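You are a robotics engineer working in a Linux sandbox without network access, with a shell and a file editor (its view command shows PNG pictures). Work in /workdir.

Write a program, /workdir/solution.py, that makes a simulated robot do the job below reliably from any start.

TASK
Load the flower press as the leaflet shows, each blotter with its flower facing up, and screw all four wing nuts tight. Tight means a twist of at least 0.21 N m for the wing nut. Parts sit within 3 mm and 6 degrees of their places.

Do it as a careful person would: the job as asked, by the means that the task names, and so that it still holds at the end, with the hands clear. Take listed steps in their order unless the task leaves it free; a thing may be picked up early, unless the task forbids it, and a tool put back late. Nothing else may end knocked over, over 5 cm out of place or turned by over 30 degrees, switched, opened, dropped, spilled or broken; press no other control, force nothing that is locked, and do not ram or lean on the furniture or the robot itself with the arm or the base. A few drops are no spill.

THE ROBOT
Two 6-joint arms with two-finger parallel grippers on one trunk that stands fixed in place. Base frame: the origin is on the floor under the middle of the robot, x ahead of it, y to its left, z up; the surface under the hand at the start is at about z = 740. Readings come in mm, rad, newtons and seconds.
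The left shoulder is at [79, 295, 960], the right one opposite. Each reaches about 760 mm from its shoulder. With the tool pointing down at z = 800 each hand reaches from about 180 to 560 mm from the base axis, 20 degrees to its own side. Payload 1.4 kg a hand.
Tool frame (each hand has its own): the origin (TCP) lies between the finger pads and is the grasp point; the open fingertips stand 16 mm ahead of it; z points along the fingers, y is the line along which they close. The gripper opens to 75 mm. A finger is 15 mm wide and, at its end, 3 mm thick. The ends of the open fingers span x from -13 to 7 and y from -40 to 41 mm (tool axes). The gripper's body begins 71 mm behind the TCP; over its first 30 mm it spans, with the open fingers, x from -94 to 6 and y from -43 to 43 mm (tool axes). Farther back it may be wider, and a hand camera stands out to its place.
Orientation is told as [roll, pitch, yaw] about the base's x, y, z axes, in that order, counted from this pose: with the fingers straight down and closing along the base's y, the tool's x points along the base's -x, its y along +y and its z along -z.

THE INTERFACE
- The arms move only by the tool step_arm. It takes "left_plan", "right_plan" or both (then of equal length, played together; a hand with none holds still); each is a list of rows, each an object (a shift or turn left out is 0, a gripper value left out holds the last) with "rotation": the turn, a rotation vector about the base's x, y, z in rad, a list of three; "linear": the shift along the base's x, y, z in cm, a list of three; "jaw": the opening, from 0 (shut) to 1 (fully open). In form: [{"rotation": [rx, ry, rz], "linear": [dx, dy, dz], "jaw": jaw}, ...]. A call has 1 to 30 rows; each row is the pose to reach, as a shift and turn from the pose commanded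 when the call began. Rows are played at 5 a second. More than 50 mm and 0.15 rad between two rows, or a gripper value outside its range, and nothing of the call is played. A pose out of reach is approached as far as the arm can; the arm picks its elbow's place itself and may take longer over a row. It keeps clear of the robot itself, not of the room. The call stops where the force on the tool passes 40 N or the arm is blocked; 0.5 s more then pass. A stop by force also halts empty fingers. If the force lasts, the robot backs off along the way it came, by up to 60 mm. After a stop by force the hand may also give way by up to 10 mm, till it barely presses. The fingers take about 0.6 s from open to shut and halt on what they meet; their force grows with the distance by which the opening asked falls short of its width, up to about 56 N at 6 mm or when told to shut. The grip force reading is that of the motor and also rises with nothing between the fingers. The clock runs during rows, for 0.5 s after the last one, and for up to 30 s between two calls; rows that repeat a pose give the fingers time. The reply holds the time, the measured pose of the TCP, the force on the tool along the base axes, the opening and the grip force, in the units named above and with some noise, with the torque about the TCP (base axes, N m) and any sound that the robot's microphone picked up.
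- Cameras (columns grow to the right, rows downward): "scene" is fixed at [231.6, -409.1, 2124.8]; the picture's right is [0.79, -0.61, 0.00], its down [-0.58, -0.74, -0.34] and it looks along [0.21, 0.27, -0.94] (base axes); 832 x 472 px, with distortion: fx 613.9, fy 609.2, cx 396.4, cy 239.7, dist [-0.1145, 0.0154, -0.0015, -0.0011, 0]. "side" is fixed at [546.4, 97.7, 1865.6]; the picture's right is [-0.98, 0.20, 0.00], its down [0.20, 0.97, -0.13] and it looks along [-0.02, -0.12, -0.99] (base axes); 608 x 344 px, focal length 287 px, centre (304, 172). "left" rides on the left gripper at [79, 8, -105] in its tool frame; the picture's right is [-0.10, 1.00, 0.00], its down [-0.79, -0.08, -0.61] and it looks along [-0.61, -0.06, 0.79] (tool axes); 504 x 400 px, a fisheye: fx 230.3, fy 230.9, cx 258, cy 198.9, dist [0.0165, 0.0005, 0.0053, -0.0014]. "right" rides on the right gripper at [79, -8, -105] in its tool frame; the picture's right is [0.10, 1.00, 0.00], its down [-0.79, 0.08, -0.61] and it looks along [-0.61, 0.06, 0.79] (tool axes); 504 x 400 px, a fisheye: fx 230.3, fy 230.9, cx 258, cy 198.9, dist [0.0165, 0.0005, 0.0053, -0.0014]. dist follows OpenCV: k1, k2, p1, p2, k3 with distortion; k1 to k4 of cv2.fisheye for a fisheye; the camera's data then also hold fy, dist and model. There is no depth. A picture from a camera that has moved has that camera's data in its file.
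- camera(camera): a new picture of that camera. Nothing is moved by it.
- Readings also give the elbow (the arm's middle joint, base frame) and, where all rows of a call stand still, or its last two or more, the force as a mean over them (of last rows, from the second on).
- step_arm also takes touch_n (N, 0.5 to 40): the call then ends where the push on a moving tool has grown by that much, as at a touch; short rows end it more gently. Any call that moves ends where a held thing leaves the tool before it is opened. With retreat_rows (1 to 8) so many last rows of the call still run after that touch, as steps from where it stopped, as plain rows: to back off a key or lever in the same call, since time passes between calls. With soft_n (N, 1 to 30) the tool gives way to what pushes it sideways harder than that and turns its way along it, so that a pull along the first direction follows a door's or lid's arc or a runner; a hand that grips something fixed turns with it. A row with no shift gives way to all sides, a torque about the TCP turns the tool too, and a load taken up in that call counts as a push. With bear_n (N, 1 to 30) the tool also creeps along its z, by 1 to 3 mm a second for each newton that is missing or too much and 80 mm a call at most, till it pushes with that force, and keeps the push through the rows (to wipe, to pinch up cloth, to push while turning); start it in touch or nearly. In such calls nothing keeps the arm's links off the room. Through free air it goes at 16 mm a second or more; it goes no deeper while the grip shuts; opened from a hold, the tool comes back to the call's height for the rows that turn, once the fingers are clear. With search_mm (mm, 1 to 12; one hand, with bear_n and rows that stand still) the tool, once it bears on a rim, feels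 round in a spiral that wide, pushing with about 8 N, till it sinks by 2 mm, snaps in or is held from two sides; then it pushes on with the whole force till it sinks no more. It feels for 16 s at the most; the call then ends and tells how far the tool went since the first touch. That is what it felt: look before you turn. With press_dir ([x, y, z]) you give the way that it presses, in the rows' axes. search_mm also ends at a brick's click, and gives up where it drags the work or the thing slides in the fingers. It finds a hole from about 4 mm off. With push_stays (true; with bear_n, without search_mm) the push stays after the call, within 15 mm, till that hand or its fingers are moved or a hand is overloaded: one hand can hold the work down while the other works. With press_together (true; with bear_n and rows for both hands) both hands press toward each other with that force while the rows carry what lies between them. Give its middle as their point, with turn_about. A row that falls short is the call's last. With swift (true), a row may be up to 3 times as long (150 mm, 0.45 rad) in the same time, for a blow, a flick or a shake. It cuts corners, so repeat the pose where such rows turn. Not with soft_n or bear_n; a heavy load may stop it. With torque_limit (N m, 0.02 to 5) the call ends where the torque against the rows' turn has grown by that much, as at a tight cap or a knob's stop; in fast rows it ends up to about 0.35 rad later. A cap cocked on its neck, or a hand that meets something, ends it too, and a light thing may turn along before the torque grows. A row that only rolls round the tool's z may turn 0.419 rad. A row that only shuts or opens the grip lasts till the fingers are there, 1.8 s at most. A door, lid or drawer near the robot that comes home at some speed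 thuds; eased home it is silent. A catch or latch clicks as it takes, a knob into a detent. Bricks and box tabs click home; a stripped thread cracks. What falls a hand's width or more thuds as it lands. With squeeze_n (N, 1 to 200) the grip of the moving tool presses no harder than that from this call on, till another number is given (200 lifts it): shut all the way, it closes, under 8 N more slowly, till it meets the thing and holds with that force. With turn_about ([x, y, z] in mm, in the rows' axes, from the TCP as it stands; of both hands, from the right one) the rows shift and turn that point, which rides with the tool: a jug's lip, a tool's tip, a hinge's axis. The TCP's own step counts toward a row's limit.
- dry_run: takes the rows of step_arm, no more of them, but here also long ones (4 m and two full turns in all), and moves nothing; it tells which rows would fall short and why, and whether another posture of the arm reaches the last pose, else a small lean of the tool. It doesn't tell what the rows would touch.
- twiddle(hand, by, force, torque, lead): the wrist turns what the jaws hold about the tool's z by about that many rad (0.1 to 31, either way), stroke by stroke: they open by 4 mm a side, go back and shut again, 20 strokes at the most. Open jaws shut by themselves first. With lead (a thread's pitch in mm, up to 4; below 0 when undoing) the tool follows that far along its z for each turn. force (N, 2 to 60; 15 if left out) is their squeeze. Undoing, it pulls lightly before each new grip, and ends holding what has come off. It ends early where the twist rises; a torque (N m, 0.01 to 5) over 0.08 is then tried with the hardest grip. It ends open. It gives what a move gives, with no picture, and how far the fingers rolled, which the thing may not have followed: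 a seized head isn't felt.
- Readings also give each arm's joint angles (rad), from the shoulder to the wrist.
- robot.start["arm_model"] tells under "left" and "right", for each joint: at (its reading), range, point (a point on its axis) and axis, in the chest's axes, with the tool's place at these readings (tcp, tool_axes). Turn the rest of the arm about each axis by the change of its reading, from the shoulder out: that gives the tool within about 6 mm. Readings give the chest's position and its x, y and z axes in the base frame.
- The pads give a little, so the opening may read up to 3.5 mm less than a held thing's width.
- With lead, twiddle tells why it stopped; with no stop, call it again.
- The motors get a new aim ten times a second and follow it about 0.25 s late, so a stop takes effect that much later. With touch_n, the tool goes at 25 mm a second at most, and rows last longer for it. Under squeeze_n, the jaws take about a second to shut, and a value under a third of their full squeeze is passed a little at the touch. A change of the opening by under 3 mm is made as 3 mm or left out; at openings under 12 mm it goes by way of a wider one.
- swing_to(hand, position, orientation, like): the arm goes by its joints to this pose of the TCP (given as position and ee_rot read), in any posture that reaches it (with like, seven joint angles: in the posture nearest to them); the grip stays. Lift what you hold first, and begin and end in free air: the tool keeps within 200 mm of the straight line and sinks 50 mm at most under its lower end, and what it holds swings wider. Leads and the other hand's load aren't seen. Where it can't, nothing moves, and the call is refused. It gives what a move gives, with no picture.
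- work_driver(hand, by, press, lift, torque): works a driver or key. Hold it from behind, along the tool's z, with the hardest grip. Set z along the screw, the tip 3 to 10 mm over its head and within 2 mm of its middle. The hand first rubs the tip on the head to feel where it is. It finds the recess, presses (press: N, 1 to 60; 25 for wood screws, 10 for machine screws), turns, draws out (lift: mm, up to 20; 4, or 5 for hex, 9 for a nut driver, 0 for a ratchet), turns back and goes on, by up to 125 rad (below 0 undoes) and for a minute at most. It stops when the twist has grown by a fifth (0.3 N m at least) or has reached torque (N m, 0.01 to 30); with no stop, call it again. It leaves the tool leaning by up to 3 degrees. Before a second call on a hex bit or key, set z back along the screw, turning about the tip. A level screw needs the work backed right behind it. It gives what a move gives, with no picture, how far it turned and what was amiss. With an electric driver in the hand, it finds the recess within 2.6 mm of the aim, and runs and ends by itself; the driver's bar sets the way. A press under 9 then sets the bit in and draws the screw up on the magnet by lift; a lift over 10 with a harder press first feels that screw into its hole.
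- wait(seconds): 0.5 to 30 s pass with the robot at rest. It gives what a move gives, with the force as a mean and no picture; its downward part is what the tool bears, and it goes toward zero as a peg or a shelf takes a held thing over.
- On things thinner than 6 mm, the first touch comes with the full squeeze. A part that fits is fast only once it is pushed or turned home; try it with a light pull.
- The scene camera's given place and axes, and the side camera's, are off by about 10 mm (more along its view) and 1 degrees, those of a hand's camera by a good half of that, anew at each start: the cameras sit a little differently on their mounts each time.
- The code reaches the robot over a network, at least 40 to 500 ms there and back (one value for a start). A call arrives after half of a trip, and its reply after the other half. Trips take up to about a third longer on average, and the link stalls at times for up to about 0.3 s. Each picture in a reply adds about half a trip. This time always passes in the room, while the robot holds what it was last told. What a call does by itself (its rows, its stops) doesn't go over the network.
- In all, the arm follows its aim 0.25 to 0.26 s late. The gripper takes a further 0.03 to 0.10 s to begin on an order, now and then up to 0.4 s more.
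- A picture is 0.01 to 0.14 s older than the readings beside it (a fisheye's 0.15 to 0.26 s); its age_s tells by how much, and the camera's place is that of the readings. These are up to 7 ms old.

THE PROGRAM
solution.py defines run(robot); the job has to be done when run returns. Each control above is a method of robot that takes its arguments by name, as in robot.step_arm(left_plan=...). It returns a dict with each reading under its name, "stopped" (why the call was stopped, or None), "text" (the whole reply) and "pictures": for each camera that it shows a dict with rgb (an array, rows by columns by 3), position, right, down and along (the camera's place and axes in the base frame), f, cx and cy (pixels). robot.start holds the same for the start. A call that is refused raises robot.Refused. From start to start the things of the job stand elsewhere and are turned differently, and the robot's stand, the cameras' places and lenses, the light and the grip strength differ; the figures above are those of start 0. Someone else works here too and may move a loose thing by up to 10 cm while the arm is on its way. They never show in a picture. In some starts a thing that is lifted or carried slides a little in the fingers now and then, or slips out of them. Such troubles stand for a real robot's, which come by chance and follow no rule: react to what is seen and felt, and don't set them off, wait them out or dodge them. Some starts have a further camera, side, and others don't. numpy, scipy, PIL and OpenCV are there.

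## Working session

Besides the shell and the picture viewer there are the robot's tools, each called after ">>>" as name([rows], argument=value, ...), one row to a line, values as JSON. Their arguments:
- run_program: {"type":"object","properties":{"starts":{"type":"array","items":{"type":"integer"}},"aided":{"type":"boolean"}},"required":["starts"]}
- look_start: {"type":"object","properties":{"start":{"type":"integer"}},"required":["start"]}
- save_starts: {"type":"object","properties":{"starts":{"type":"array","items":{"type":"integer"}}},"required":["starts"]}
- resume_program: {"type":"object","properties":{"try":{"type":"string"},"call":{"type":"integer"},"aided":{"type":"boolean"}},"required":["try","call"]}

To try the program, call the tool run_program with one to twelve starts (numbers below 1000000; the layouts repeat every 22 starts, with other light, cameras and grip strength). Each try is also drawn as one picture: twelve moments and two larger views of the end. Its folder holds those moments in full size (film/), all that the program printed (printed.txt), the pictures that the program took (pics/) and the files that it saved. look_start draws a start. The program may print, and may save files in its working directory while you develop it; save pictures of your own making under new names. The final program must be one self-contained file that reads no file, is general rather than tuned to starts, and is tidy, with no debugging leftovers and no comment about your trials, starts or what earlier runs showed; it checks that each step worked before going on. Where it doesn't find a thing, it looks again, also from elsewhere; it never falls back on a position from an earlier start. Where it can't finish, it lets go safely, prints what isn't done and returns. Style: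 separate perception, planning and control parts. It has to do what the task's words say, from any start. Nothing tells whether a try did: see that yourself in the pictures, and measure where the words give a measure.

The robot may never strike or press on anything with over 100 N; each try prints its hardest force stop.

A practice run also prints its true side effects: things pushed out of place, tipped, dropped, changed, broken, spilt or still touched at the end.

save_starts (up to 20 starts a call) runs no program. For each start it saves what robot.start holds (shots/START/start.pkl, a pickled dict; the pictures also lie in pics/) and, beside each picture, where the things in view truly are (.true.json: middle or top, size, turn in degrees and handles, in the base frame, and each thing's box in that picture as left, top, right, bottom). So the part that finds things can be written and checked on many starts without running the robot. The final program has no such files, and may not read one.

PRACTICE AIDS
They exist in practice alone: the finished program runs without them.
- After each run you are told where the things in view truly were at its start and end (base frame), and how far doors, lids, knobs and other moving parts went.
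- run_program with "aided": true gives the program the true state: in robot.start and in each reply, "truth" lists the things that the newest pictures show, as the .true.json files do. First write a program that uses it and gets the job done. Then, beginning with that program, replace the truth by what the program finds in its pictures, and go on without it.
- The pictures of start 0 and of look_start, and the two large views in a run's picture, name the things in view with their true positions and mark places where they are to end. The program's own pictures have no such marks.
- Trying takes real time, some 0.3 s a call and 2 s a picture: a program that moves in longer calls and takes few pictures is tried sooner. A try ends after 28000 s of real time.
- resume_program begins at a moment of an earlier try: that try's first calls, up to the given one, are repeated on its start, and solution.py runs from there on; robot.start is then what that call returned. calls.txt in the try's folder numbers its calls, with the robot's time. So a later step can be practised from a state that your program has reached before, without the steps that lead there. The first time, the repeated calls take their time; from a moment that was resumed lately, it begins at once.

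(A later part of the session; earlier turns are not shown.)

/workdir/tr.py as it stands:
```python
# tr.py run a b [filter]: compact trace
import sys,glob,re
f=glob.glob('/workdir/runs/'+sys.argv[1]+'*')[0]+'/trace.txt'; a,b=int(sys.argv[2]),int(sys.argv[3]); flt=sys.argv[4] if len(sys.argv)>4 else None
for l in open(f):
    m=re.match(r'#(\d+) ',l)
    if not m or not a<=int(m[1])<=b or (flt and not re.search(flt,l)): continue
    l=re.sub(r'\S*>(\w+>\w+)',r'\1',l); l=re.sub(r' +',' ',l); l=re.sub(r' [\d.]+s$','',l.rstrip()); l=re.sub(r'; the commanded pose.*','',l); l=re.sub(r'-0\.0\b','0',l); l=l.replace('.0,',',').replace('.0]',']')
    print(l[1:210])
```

```bash
cd /workdir; python tr.py 035_start125 1580 1900 'mv l|SETB' | head -12| cut -c1-200; python tr.py 035_start126 803 930 'PICK|gaps|SETBACK|PUT' | cut -c1-200; cat ss.py; python ss.py 035_start126 800 802 859 861 921 923
```

```text
1585 mv l 17 [559.3,432.3,868.6] w74.6 F [-2,0,-1] T0.00 travel>move !! None ['stops so far: 1', 'row 2 (row 2: joint 3, 4 at its end (1 is at the shoulder); short by 28.0 mm and 0.035 rad)']
1586 mv l 3 [559.3,432.3,868.6] w74.6 F [-1,1,-1] T-0.02 move>_find_command !! None ['stops so far: 1']
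1586 SETBACK the left hand doesn't reach where it is to go travel>move
1587 mv l 17 [561.7,424.1,869.4] w74.6 F [-5,-1,-4] T-0.03 travel>move !! None ['stops so far: 1', 'row 2 (row 2: joint 3, 4 at its end (1 is at the shoulder); short by 20.0 mm and 0.017 rad)']
1588 mv l 3 [561.6,424.2,869] w74.6 F [-2,1,-1] T-0.03 move>_find_command !! None ['stops so far: 1']
1588 SETBACK the left hand doesn't reach where it is to go travel>move
1589 mv l 15 [564.2,412.4,869] w74.6 F [-3,-0,0] T-0.02 travel>move !! None ['stops so far: 1', 'row 2 (row 2: joint 3, 4 at its end (1 is at the shoulder); short by 23.0 mm and 0.017 rad)']
1590 mv l 3 [564.1,412.6,869] w74.6 F [-1,-1,-1] T-0.03 move>_find_command !! None ['stops so far: 1']
1590 SETBACK the left hand doesn't reach where it is to go travel>move
1591 mv l 15 [567.8,337.8,886.3] w74.6 F [-4,-0,-5] T-0.04 travel>move !! None ['stops so far: 1', 'row 4 (row 4: joint 4 at its end (1 is at the shoulder); short by 20.0 mm and 0.017 rad)']
1592 mv l 3 [567.7,337.9,888.5] w74.6 F [1,1,0] T-0.04 move>_find_command !! None ['stops so far: 1']
1592 SETBACK the left hand doesn't reach where it is to go travel>move
807 PUT nut [364.8,-151.4,751.2] lean2 roll-1 pitch0.81 yaw-0.00 tilt-0.00 low743.0 tips741.9
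819 PICK nut [356,-152,746] lean123 L pitch-0.60 along0 lift6.1 firm0.91 slack13 width31.0 ahead-1 head-3.14 gr
836 PUT nut [380.4,224.7,750.5] lean34 roll-1 pitch0.98 yaw-0.00 tilt0.00 low740.3 tips742.3
844 PICK nut [376,223,748] lean1 L pitch0.00 along0 lift0.0 firm1.00 slack13 width31.0 ahead0 head-0.00
857 look l thread>gaps | bas0.62 fel0.01 fel0.02 nut0.47 nut0.36 | held [-0.4,0,13] inn0.9/0.1 A62
859 look l thread>gaps | bas0.64 fel0.04 fel0.03 nut0.43 nut0.50 | held [-0.3,-0.1,12.9] rel [-57.4,-43.8,87.2] lean0 true [57.4,44.1,63] tilt0 inn0.4/0.0 A62NnnnN
861 look l thread>gaps | bas0.64 fel0.07 fel0.04 nut0.64 | held [1,0,10.8] rel [-59,-44.3,81.3] lean46 true [57.4,44.1,63] tilt0 inn0.2/0.0 A62NnnNN
861 SETBACK the nut has turned in the fingers thread>gaps
866 PUT nut [349.5,-195.2,751.1] lean0 roll0 pitch0.80 yaw0.00 tilt-0.00 low743.1 tips741.6
879 PICK nut [340,-196,745] lean122 L pitch-0.60 along0 lift6.1 firm1.00 slack13 width31.0 ahead-1 head-3.09 gr
896 PUT nut [352.1,164.5,750.8] lean34 roll-0 pitch0.99 yaw-0.01 tilt-0.00 low740.6 tips743.2
904 PICK nut [342,163,748] lean1 L pitch0.00 along0 lift0.0 firm1.00 slack13 width31.0 ahead0 head-0.02
917 look l thread>gaps | bas0.60 fel0.02 fel0.03 nut0.49 nut0.33 | held [-1.4,0,12.7] inn0.5/0.0 A60
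919 look l thread>gaps | bas0.64 fel0.02 fel0.03 nut0.48 nut0.49 nut0.49 | held [-1.3,-0.1,12.7] rel [-57.8,-43.7,86.8] lean0 true [57.4,44.1,63] tilt0 inn0.5/0.1 A63
921 look l thread>gaps | bas0.63 fel0.14 fel0.05 nut0.46 nut0.46 | held [-1.3,-0.1,12.7] rel [-58.5,-43.5,79.5] lean0 true [57.4,44.1,63] tilt0 inn0.1/0.0 A62
923 look l thread>gaps | bas0.60 fel0.07 fel0.05 nut0.44 nut0.37 nut0.25 | held [0.3,-0.8,10.7] rel [-59.1,-44.8,71.9] lean46 true [57.4,45.1,63] tilt0 inn0.4/0.1 A56nnnnN
923 SETBACK the nut has turned in the fingers thread>gaps
928 PUT nut [380.4,150.7,750.9] lean2 roll-1 pitch0.81 yaw-0.00 tilt0.00 low742.8 tips740.8
# contact sheet of snapshots: ss.py run n1 n2 ... | a-b
import sys,glob,cv2,numpy as np,os
run=glob.glob('/workdir/runs/'+sys.argv[1]+'*')[0]; have=sorted(int(os.path.basename(f)[:4]) for f in glob.glob(run+'/s/*.jpg')); ns=[]
for a in sys.argv[2:]:
    if '-' in a: lo,hi=map(int,a.split('-')); ns+=[n for n in have if lo<=n<=hi]
    else: ns.append(int(a))
ims=[cv2.imread(run+'/s/%04d.jpg'%n) for n in ns]; k=2 if len(ims)<=4 else 3 if len(ims)<=9 else 4
while len(ims)%k: ims.append(ims[0]*0)
im=np.vstack([np.hstack(ims[i:i+k]) for i in range(0,len(ims),k)]); s=min(1,1600/im.shape[1])
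cv2.imwrite('/workdir/v/a.png',cv2.resize(im,None,fx=s,fy=s,interpolation=cv2.INTER_AREA)); print(ns)
[800, 802, 859, 861, 921, 923]Exception ignored on flushing sys.stdout:
BrokenPipeError: [Errno 32] Broken pipe
```

```bash
cd /workdir; cat src/p3b_finder.py
```

```text
# ======================================================================================
# Perception: finding the things whose place isn't known
# ======================================================================================

class Finder:
    """Brings views into the scene: follows the known things, drops those that are gone and finds missing ones.

    Each of its searches gives candidates for one kind of thing, as a pose and its deviations, the best first.
    """

    CELL = 2.5
    LEAST_SEEN, LEAST_SUPPORT = 10.0, 0.28

    def __init__(self, scene):
        self.scene = scene
        self.linked, self.found_by, self.inspected = False, {}, {}

    @staticmethod
    def _good_support(body):
        return {"tray": 0.5, "base": 0.42, "nut": 0.45, "felt": 0.55}.get(body.kind, 0.65)

    def borne_out(self, body):
        """Whether the last view showed the body where it is thought to be."""
        return body.found and body.seen > self.LEAST_SEEN and body.support > self.LEAST_SUPPORT

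    def observe(self, view, arm, seek=()):
        """Takes in a view, and seeks the missing things of these kinds in it."""
        scene = self.scene
        for body in scene.loose():
            scene.loosen(body, spread(0.3, 0, 0, 0.003) if body is scene.base else spread(0.1, 0, 0, 0.0005))
        bodies = [body for body in scene.known() if self.linked or self.found_by[body] is arm]
        self._follow(view, arm, bodies)
        for body in bodies:
            if body.carrier in (None, arm) and body.seen > self.LEAST_SEEN and np.linalg.norm(body.position - view.eye) < 300:
                if body.support < self._good_support(body):
                    self._reconsider(view, arm, body)
                body.misses = body.misses + 1 if body.support < 0.22 else 0
                if body.misses >= 2 and body.carrier is None:
                    scene.lose(body)
        for kind in dict.fromkeys(INVENTORY):
            if kind in seek and scene.missing(kind):
                self._discover(view, arm, kind)

    def _follow(self, view, arm, bodies):
        """Fits the known things to the view; if they fit badly as a whole, the arm may be further off than thought."""
        scene, memento = self.scene, self.scene.memento()
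        support = scene.absorb(view, arm, bodies)
        if support < 0.5:
            scene.go_back(memento)
            scene.unsettle(arm, 2.8)
            if scene.absorb(view, arm, bodies, support + 0.1) < support + 0.1:
                scene.go_back(memento)
                scene.absorb(view, arm, bodies)

    def link(self, view, arm):
        """Ties the two arms' estimates together, by an observed view of the base that the other arm has found."""
        scene, memento = self.scene, self.scene.memento()
        for pose, deviations in self._search_base(view, arm):
            scene.impose_sighting(scene.base, arm, pose, deviations)
            self.linked = self._fit(view, arm, scene.base, self._good_support(scene.base))
        if not self.linked:
            scene.go_back(memento)

    def _fit(self, view, arm, body, least_support):
        return self.scene.absorb(view, arm, self.scene.riding_on(body), least_support) >= least_support and self.borne_out(body)

    def _reconsider(self, view, arm, body):
        """Tries other poses for a body that fits badly, and keeps one if it fits much better."""
        scene, memento, seen, support = self.scene, self.scene.memento(), body.seen, body.support
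        options, fits = [(body.pose, body.freedom)], [(support + 0.12, support, seen, memento)]
        if body.carrier is None and body.kind not in BRASS:
            body.found = False
            options += [option for option in self._search(view, arm, body.kind)
                        if np.linalg.norm(option[0][:3, 3] - body.position) < (130 if support < 0.22 else 40)][:1]
            body.found = True
        elif body.carrier and body.kind == "nut":
            pinch = apply(body.pose, UP * WING_TIP_Z)
            options += [(swung(body.pose, pinch, arm.pose[:3, 1] * angle), body.freedom / 2) for angle in (-0.8, -0.4, 0.4, 0.8)]
        for pose, deviations in options:
            if body.carrier:
                scene.reset(body, pose, deviations, arm)
            else:
                scene.sight(body, arm, pose, deviations)
            if self._fit(view, arm, body, self._good_support(body) - 0.1):
                fits.append((body.support, body.support, body.seen, scene.memento()))
            scene.go_back(memento)
        _, body.support, body.seen, best = max(fits, key=lambda fit: fit[0])
        scene.go_back(best)
        view.pose = arm.pose @ arm.mount

    def _discover(self, view, arm, kind):
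        new = list(zip(self.scene.missing(kind), self._search(view, arm, kind)))
        for body, (pose, deviations) in new:
            self.scene.sight(body, arm, pose, deviations)
            self.found_by[body] = arm
        for body, _ in new:
            body.found = self._fit(view, arm, body, self._good_support(body) - 0.15)

    def _search(self, view, arm, kind):
        if kind == "tray":
            return self._search_tray(view, arm)
        if not self.scene.known("tray"):
            return []
        if kind == "base":
            return self._search_base(view, arm)
        return self._search_brass(view, arm, kind) if kind in BRASS else self._search_plates(view, arm, kind)

    def _in_bounds(self, position):
        """Whether a loose thing can be there; behind the trays stands the leaflet with its pictures of them."""
        trays = self.scene.known("tray")
        if len(trays) < 2:
            return all(np.abs(apply(inverse(trays[0].pose), position)[:2]) < [TRAY_X, TRAY_Y])
        xs, ys, _ = np.array([tray.position for tray in trays]).T
        return position[0] < xs.max() + TRAY_X + 60 and ys.min() - TRAY_Y - 110 < position[1] < ys.max() + TRAY_Y + 110

    def _unexplained(self, view, arm, kinds):
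        """An image that is 1 where the picture shows neither the hand nor a known thing of these kinds."""
        image = view.past_hand(arm).copy()
        for body in self.scene.known(*kinds):
            for part in body.parts:
                outline = view.project(apply(body.pose, part))
                if np.ptp(outline, axis=0).max() < view.size[0]:
                    fill_outline(image, outline, 0)
        return cv2.erode(image, np.ones((5, 5)))

    def _placements(self, view, marks, yaws, least):
        """Poses on the table, best first, at which weighted marks cover high values of their images.

        Each mark is an image, points at one height in the thing's frame, and their weights.
        """
        xs, ys = view.eye[0] + np.arange(-120, 400, self.CELL), view.eye[1] + np.arange(-380, 380, self.CELL)
        scores = np.zeros((len(yaws), len(xs), len(ys)), np.float32)
        for image, points, weights in marks:
            flat = view.sample(view.project(grid(xs, ys, TABLE_Z + points[0, 2])), image.astype(np.float32))
            half = int(np.linalg.norm(points[:, :2], axis=1).max() / self.CELL) + 1
            for score, yaw in zip(scores, yaws):
                kernel = np.zeros((2 * half + 1,) * 2, np.float32)
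                cells = np.round((points @ turn(UP * yaw).T)[:, :2] / self.CELL).astype(int) + half
                np.add.at(kernel, tuple(cells.T), weights)
                score += cv2.filter2D(flat, -1, kernel, borderType=cv2.BORDER_CONSTANT)
        best = scores.max(0)
        while best.max() > least:
            i, j = np.unravel_index(best.argmax(), best.shape)
            yield level_pose(xs[i], ys[j], TABLE_Z, yaws[scores[:, i, j].argmax()])
            best[max(i - 24, 0):i + 25, max(j - 16, 0):j + 17] = 0

    @staticmethod
    def _border_mark(image, edges, inward=4.0, outward=5.0):
        """A mark that rewards the image just inside the edges and penalises it just outside."""
        points = np.vstack([edges.points - inward * edges.outward, edges.points + outward * edges.outward])
        return image, points, np.repeat([1.0, -1.0], len(edges.points)) / len(edges.points)

    def _search_tray(self, view, arm):
        """Seeks a tray by its lining; the end with the small parts faces the robot's middle."""
        image = view.mask_of("lining") * self._unexplained(view, arm, ["tray"])
        mark = self._border_mark(image, Edges.rectangle(TRAY_X, TRAY_Y, TRAY_HEIGHT, "lining"), 6.0, 8.0)
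        return [(pose @ level_pose(0, 0, 0, np.pi * (pose[1, 3] < 0)), spread(15, 0, 0, 0.06))
                for pose in itertools.islice(self._placements(view, [mark], np.arange(-0.3, 0.31, 0.025), 0.33), 1)]

    def _search_plates(self, view, arm, kind):
        """Seeks plates at the height of the trays, and once the press is in use at its heights too."""
        image = (view.mask_of(kind) - 0.5) * self._unexplained(view, arm, [kind])
        for level in (TRAY_REST, 30.0, 50.0, STUD_TOP)[:4 if self.scene.base.found else 1]:
            edges = Edges.rectangle(PLATE_LENGTH / 2, PLATE_WIDTH / 2, level + THICKNESS[kind], kind)
            marks = [self._border_mark(image, edges), self._border_mark(image * 0.5, edges, 11.0, 9.0)]
            found = []
            for pose in self._placements(view, marks, np.arange(-1.56, 1.57, 0.06), 0.85) if (image > 0).sum() > 400 else ():
                if self._in_bounds(pose[:3, 3]):
                    pose, deviations = self._plate_at_rest(view, kind, raised(pose, level + underside(kind)))
                    if abs(pose[2, 3] - TABLE_Z - level - underside(kind)) < 16:
                        found.append((pose, deviations))
            if found:
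                return found
        return []

    def _plate_at_rest(self, view, kind, pose):
        """A plate's pose, moved along the line of sight onto what bears it, and its deviations."""
        seated = view.on_level(pose[:3, 3], TABLE_Z + TRAY_REST + underside(kind))
        for tray in self.scene.known("tray"):
            x, y, _ = apply(inverse(tray.pose), seated)
            if abs(x) < 12 and np.abs(y - PLATE_SEATS_Y).min() < 9 and abs(wrap(yaw_of(pose) - yaw_of(tray.pose), np.pi)) < 0.15:
                return make_pose(seated, pose[:3, :3]), spread(3, 0.1, 0.001, 0.05)
        under = grid(np.arange(4, PLATE_LENGTH - 3, 2), np.arange(4, PLATE_WIDTH - 3, 2), 0) - [PLATE_LENGTH / 2, PLATE_WIDTH / 2, 0]
        heights = self.scene.relief().height(apply(pose, under))
        position = view.on_level(pose[:3, 3], (heights.max() + np.percentile(heights, 90)) / 2 + underside(kind))
        deviations = spread(4, 0.2, 0.002, 0.05) if np.ptp(heights) < 1 else np.array([4, 4, 4, 0.2, 0.12, 0.05])
        return make_pose(position, pose[:3, :3]), deviations

    def _search_base(self, view, arm):
        """Seeks the base by its outline, and by its studs or the top plates on it."""
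        base, free = self.scene.base, self._unexplained(view, arm, ["tray"])
        logs = cv2.GaussianBlur(np.log(view.rgb + 12), (0, 0), 1.0)
        edginess = np.clip(np.linalg.norm(np.dstack(np.gradient(logs, axis=(0, 1))), axis=2) / 0.05, 0, 1)
        marks = [self._border_mark(edginess * free, base.edges[0], 0.0, -9.0)]
        plates = sorted((body for body in self.scene.riding_on(base) if body.kind in PLATES), key=lambda body: body.local[2, 3])
        tops = {body.local[1, 3] > 0: body for body in plates}.values()
        for top in tops:
            edges = Edges(apply(top.local, top.edges[0].points), top.edges[0].outward @ top.local[:3, :3].T, top.kind)
            marks.append(self._border_mark(view.mask_of(top.kind) * free / len(tops), edges))
        blueness = cv2.morphologyEx(logs[..., 2] - logs[..., 0], cv2.MORPH_TOPHAT, np.ones((17, 17)))
        steel = cv2.dilate(np.clip((blueness - 0.08) / 0.12, 0, 1), np.ones((3, 3)))
        for z in () if plates else np.linspace(BASE_HEIGHT + 6, STUD_TOP - 4, 4):
            studs = np.array([stud_tip(*stud) for stud in STUDS]) + UP * (z - STUD_TOP)
            marks.append((steel * free, np.vstack([studs, studs + [0, 12, 0], studs - [0, 12, 0]]), np.repeat([2, -1, -1], 4) / 32))
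        placements = self._placements(view, marks, yaw_of(base.pose) + np.arange(-0.6, 0.61, 0.03), 0.75)
        return [(pose, spread(4, 0, 0, 0.04)) for pose in placements if self._in_bounds(pose[:3, 3])][:1]

    def _search_brass(self, view, arm, kind):
        evidence = self.brass_evidence(view, arm)
        blobs = cv2.morphologyEx((evidence > 0.3).astype(np.uint8), cv2.MORPH_CLOSE, np.ones((3, 3)))
        _, _, statistics, centres = cv2.connectedComponentsWithStats(blobs)
        relief, found = self.scene.relief(), []
        for area, centre in zip(statistics[1:, cv2.CC_STAT_AREA], centres[1:]):
            line = view.eye + view.rays(centre) * np.arange(40.0, 330.0)[:, None]
            for spot in line[line[:, 2] < relief.height(line) + 6][:1]:
                if 50 < area * (np.linalg.norm(spot - view.eye) / view.focal[0]) ** 2 < 1200 and self._in_bounds(spot):
                    found.append(self.identify([(view, evidence)], spot))
        found = sorted((result for result in found if result[1] == kind and result[0] > 0.3), key=lambda result: -result[0])
        return [result[2:] for index, result in enumerate(found)
                if all(np.linalg.norm(result[2][:3, 3] - better[2][:3, 3]) > 12 for better in found[:index])]

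    def brass_evidence(self, view, arm):
        """An image that is 1 on brass, below 0 on other things, and 0 on the hand, known brass and the yellow flower."""
        view.blockers = self.scene.blockers()
        return ((1.6 * view.likeness(view.rgb, "brass") - 0.6) * self._unexplained(view, arm, BRASS + ("yellow",))).astype(np.float32)

    def identify(self, sightings, spot, thorough=False):
        """What brass thing lies near the spot and how, from views with their evidence: score, kind, pose, deviations."""
        cell = 0.8
        across = np.arange(-40, 41) * cell
        ground = float(np.percentile(self.scene.relief().height(spot + grid(across[33:48], across[33:48], 0)), 30))
        plane = grid(spot[0] + across, spot[1] + across, ground + 6)
        patches = []
        for view, evidence in sightings:
            patch = view.sample(view.project(plane), evidence)
            in_sight = view.unhidden(plane.reshape(-1, 3)).reshape(patch.shape)
            patches.append(np.where(in_sight | (patch > 0), patch, 0.3 * patch))

        def overlap(kind, pose, slack):
            """The brass that the thing's outline explains at its best shift, that per area, and the shifted pose."""
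            sums, area = 0, 0
            for (view, _), patch in zip(sightings, patches):
                stencil = np.zeros(patch.shape, np.float32)
                for part in BRASS_PARTS[kind]:
                    fill_outline(stencil, (view.on_level(apply(pose, part), ground + 6) - plane[0, 0])[:, 1::-1] / cell, 1.0)
                matches = cv2.matchTemplate(cv2.copyMakeBorder(patch, *[slack] * 4, cv2.BORDER_CONSTANT), stencil, cv2.TM_CCORR)
                sums, area = sums + 0.3 * matches + 0.7 * cv2.dilate(matches, np.ones((5, 5))), area + stencil.sum()
            shift = (np.array(np.unravel_index(sums.argmax(), sums.shape)) - slack) * cell
            return sums.max(), sums.max() / max(area, 1), shifted(pose, np.r_[shift, 0])

        results = []
        for kind, pose, likelihood in self._brass_rests(spot, ground, thorough):
            on_peg = likelihood > 1
            explained, share, pose = overlap(kind, pose, 5 if on_peg else 14)
            deviations = spread(1.5, 0.1, 0.002, 0.15) if on_peg else spread(2, 1.0, 0.15, 0.15)
            deviations[5] *= kind == "nut"
            results.append((explained * likelihood, share, kind, pose, deviations))
        return max(results, key=lambda result: result[0])[1:]

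    def adopt(self, sightings, arm, spot, body):
        """Enters the missing body as what these views, the last of them the arm's present one, show at the spot."""
        spot = self.identify(sightings, spot)[2][:3, 3]
        share, kind, pose, deviations = self.identify(sightings, spot, thorough=True)
        if share < 0.25 or kind != body.kind:
            return False
        self.scene.sight(body, arm, pose, deviations * 0.6)
        self.scene.absorb(sightings[-1][0], arm, [body], self.LEAST_SUPPORT)
        self.inspected[body] = body.position
        return True

    def is_settled(self, body):
        """Whether a loose brass thing sits on a peg, or has been inspected where it lies."""
        pegs = [apply(tray.pose, [x, SMALL_PARTS_Y, TRAY_REST]) for tray in self.scene.known("tray") for x in PEGS_X[body.kind]]
        places = (pegs if lean_of(body.pose) < 0.05 else []) + [self.inspected.get(body, np.zeros(3))]
        return np.linalg.norm(places - body.position, axis=1).min() < 4

    def find_wings(self, view, arm, nut):
        """Finds anew how a nut on its stud is turned; False if it isn't to be seen there."""
        scene, pose, fits = self.scene, nut.pose, []
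        for yaw in np.arange(8) * np.pi / 8:
            memento = scene.memento()
            scene.reset(nut, pose @ level_pose(0, 0, 0, yaw), spread(0.15, 1.5, 0.003, 0.15), scene.base)
            scene.absorb(view, arm, [nut], 0.0)
            fits.append((nut.support, nut.seen, scene.memento()))
            scene.go_back(memento)
        nut.support, nut.seen, best = max(fits, key=lambda fit: fit[0])
        if self.borne_out(nut):
            scene.go_back(best)
        view.pose = arm.pose @ arm.mount
        return self.borne_out(nut)

    def _brass_rests(self, spot, ground, propped_too):
        """The ways in which a washer or a nut can rest near the spot: kind, pose and likelihood, which is over 1 on a peg."""
        yaws = np.arange(24) * np.pi / 12
        tilts = [("nut", lean, 0.0, 1.0) for lean in NUT_REST_LEANS] + [("washer", 0.0, 0.0, 1.0)]
        if propped_too:
            tilts += [("nut", lean, roll, 0.93) for lean in (0.5, 1.0, 1.3, 1.57, 1.85, 2.13, 2.6) for roll in (-0.7, -0.35, 0, 0.35, 0.7)]
            tilts += [("washer", lean, 0.0, 0.93) for lean in (0.3, 0.6)]
        for (kind, lean, roll, likelihood), yaw in itertools.product(tilts, yaws):
            rotation = turn(UP * yaw) @ turn([0, lean, 0]) @ turn(UP * roll)
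            yield kind, make_pose([*spot[:2], ground - (np.vstack(BRASS_PARTS[kind]) @ rotation[2]).min()], rotation), likelihood
        for tray, kind in itertools.product(self.scene.known("tray"), BRASS):
            for peg in apply(tray.pose, [[x, SMALL_PARTS_Y, TRAY_REST + (kind == "washer")] for x in PEGS_X[kind]]):
                if np.linalg.norm(peg - spot) < 15:
                    yield from ((kind, level_pose(*peg, yaw), 1.1) for yaw in yaws[:12 if kind == "nut" else 1])
```

View /workdir/v/a.png

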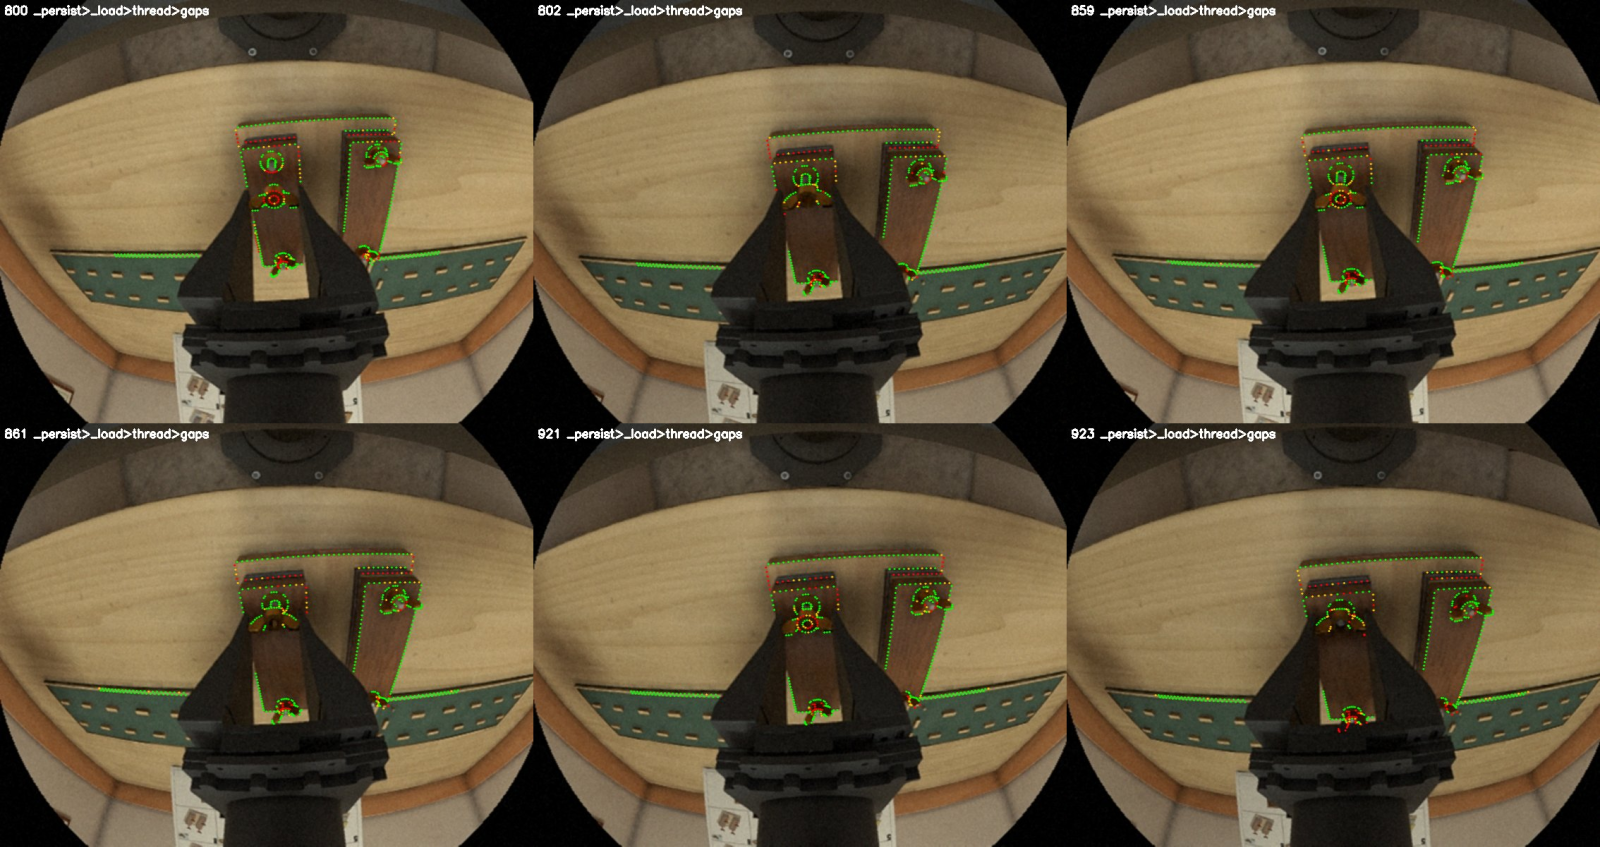

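```bash
cd /workdir; for p in "110 826 850" "119 770 795" "121 922 945" "131 542 566"; do set -- $p; echo == $1; python tr.py 035_start$1 $2 $3 'PICK|gaps|SETBACK|PUT' | cut -c1-170; done; grep -l "has turned" runs/028*/trace.txt; grep -h "has turned" runs/028*/trace.txt | wc -l; cat > q3.py <<'E'
import cv2,numpy as np,sys
ims=[]
for r,ns in (('113',(646,648)),('110',(830,832)),('119',(774,776)),('121',(926,928)),('131',(546,548))):
    col=[]
    for n in ns:
        im=cv2.imread('runs/035_start%s/s/%04d.jpg'%(r,n))
        im=im[200:380,290:480] if im is not None else np.zeros((180,190,3),np.uint8)
        col.append(cv2.resize(np.clip(im*1.5,0,255).astype(np.uint8),None,fx=1.7,fy=1.7,interpolation=cv2.INTER_CUBIC))
    ims.append(np.vstack(col))
cv2.imwrite('v/a.png',np.hstack(ims))
E
python q3.py
```

```text
== 110
826 look r thread>gaps | bas0.63 fel0.31 nut0.46 nut0.27 | held [0.1,0.1,14.2] inn1.1/0.2 A62
828 look r thread>gaps | bas0.64 fel0.19 nut0.46 nut0.41 | held [0.2,0.1,14.1] rel [-56.9,-45.3,87.9] lean0 true [58.8,44,63] tilt0 inn0.3/0.1 A63
830 look r thread>gaps | bas0.65 fel0.22 nut0.48 nut0.48 | held [0.2,0,14.1] rel [-58.6,-43.6,78.4] lean0 true [58.8,44,63] tilt0 inn0.4/0.1 A64
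832 look r thread>gaps | bas0.61 fel0.19 boa0.49 nut0.55 nut0.28 | held [1.4,-0.4,11.7] rel [-59.1,-43.6,78.2] lean46 true [58.8,44,63] tilt0 inn0.3/0.0 A59NnnNN
832 SETBACK the nut has turned in the fingers thread>gaps
837 PUT nut [353.3,-150.2,751.2] lean4 roll-1 pitch0.82 yaw-0.00 tilt-0.00 low742.8 tips742.7
848 PICK nut [364,-152,748] lean3 R pitch0.00 along0 lift0.0 firm1.00 slack13 width31.0 ahead0 head-0.08
== 119
771 look l thread>gaps | bas0.62 fel0.23 boa0.49 nut0.45 nut0.38 | held [-0.2,0,15] rel [-59.5,-42.6,85.8] lean1 true [57.4,44.2,64] tilt0 inn1.0/0.2 A59NNnNN
773 look l thread>gaps | bas0.64 fel0.19 nut0.49 nut0.43 | held [-0.2,0,14.9] rel [-58.2,-43.2,80.3] lean0 true [57.4,44.2,64] tilt0 inn0.5/0.1 A62
775 look l thread>gaps | bas0.59 fel0.26 boa0.49 nut0.25 nut0.14 | held [-0.1,0,14.9] rel [-58.1,-44.4,70.3] lean1 true [57.4,44.2,64] tilt0 inn0.3/0.1 A54nnnnn
776 look l thread>gaps | bas0.60 fel0.27 boa0.47 nut0.43 nut0.20 | held [1.1,1.6,12.8] rel [-59.3,-42.7,72.4] lean46 true [57.4,44.2,64] tilt0 inn0.1/0.0 A55nnnnN
776 SETBACK the nut has turned in the fingers thread>gaps
781 PUT nut [381.4,-181.7,751.5] lean3 roll1 pitch0.82 yaw0.01 tilt-0.01 low743.2 tips743.5
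793 PICK nut [373,-181,746] lean124 R pitch0.01 along0 lift4.3 firm1.00 slack13 width31.0 ahead0 head-0.18 gr
== 121
928 look l thread>gaps | bas0.37 fel0.00 boa0.25 was0.04 nut0.51 was0.36 | held [1.9,-0.9,12] inn0.7/0.2 A45a45A45B
928 SETBACK the nut has turned in the fingers thread>gaps
932 PUT nut [305.7,-15,751.4] lean2 roll0 pitch0.72 yaw-0.78 tilt-0.00 low743.2 tips743.4
944 PICK nut [314,-24,748] lean1 R pitch0.00 along0 lift0.0 firm1.00 slack13 width31.0 ahead0 head-0.87
== 131
542 look l thread>gaps | bas0.69 nut0.46 nut0.32 | held [0.1,0,11.9] rel [-56.8,43.6,80.5] lean0 true [-57,43,80] tilt1 inn0.2/0.0 A66
544 look l thread>gaps | bas0.68 nut0.47 nut0.41 | held [0.2,0,11.8] rel [-57.9,42.8,78.5] lean0 true [-58,42,78] tilt1 inn0.4/0.0 A66
546 look l thread>gaps | bas0.67 nut0.46 nut0.45 | held [0.2,0,11.8] rel [-58.4,43.2,79.3] lean0 true [-59,42,78] tilt1 inn0.4/0.1 A65
548 look l thread>gaps | bas0.64 nut0.39 nut0.45 | held [1.6,1.4,9.7] rel [-59.3,45.7,72] lean46 true [-58,44,69] tilt0 inn0.6/0.1 A60nnnnN
548 SETBACK the nut has turned in the fingers thread>gaps
553 PUT nut [349.2,-136.8,751] lean4 roll-1 pitch0.80 yaw-0.00 tilt-0.00 low742.6 tips740.9
565 PICK nut [362,-134,748] lean2 R pitch0.00 along0 lift0.0 firm1.00 slack13 width31.0 ahead0 head-0.01
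runs/028_start48/trace.txt
runs/028_start55/trace.txt
2[ WARN:0@0.021] global loadsave.cpp:275 findDecoder imread_('runs/035_start119/s/0774.jpg'): can't open/read file: check file path/integrity
```

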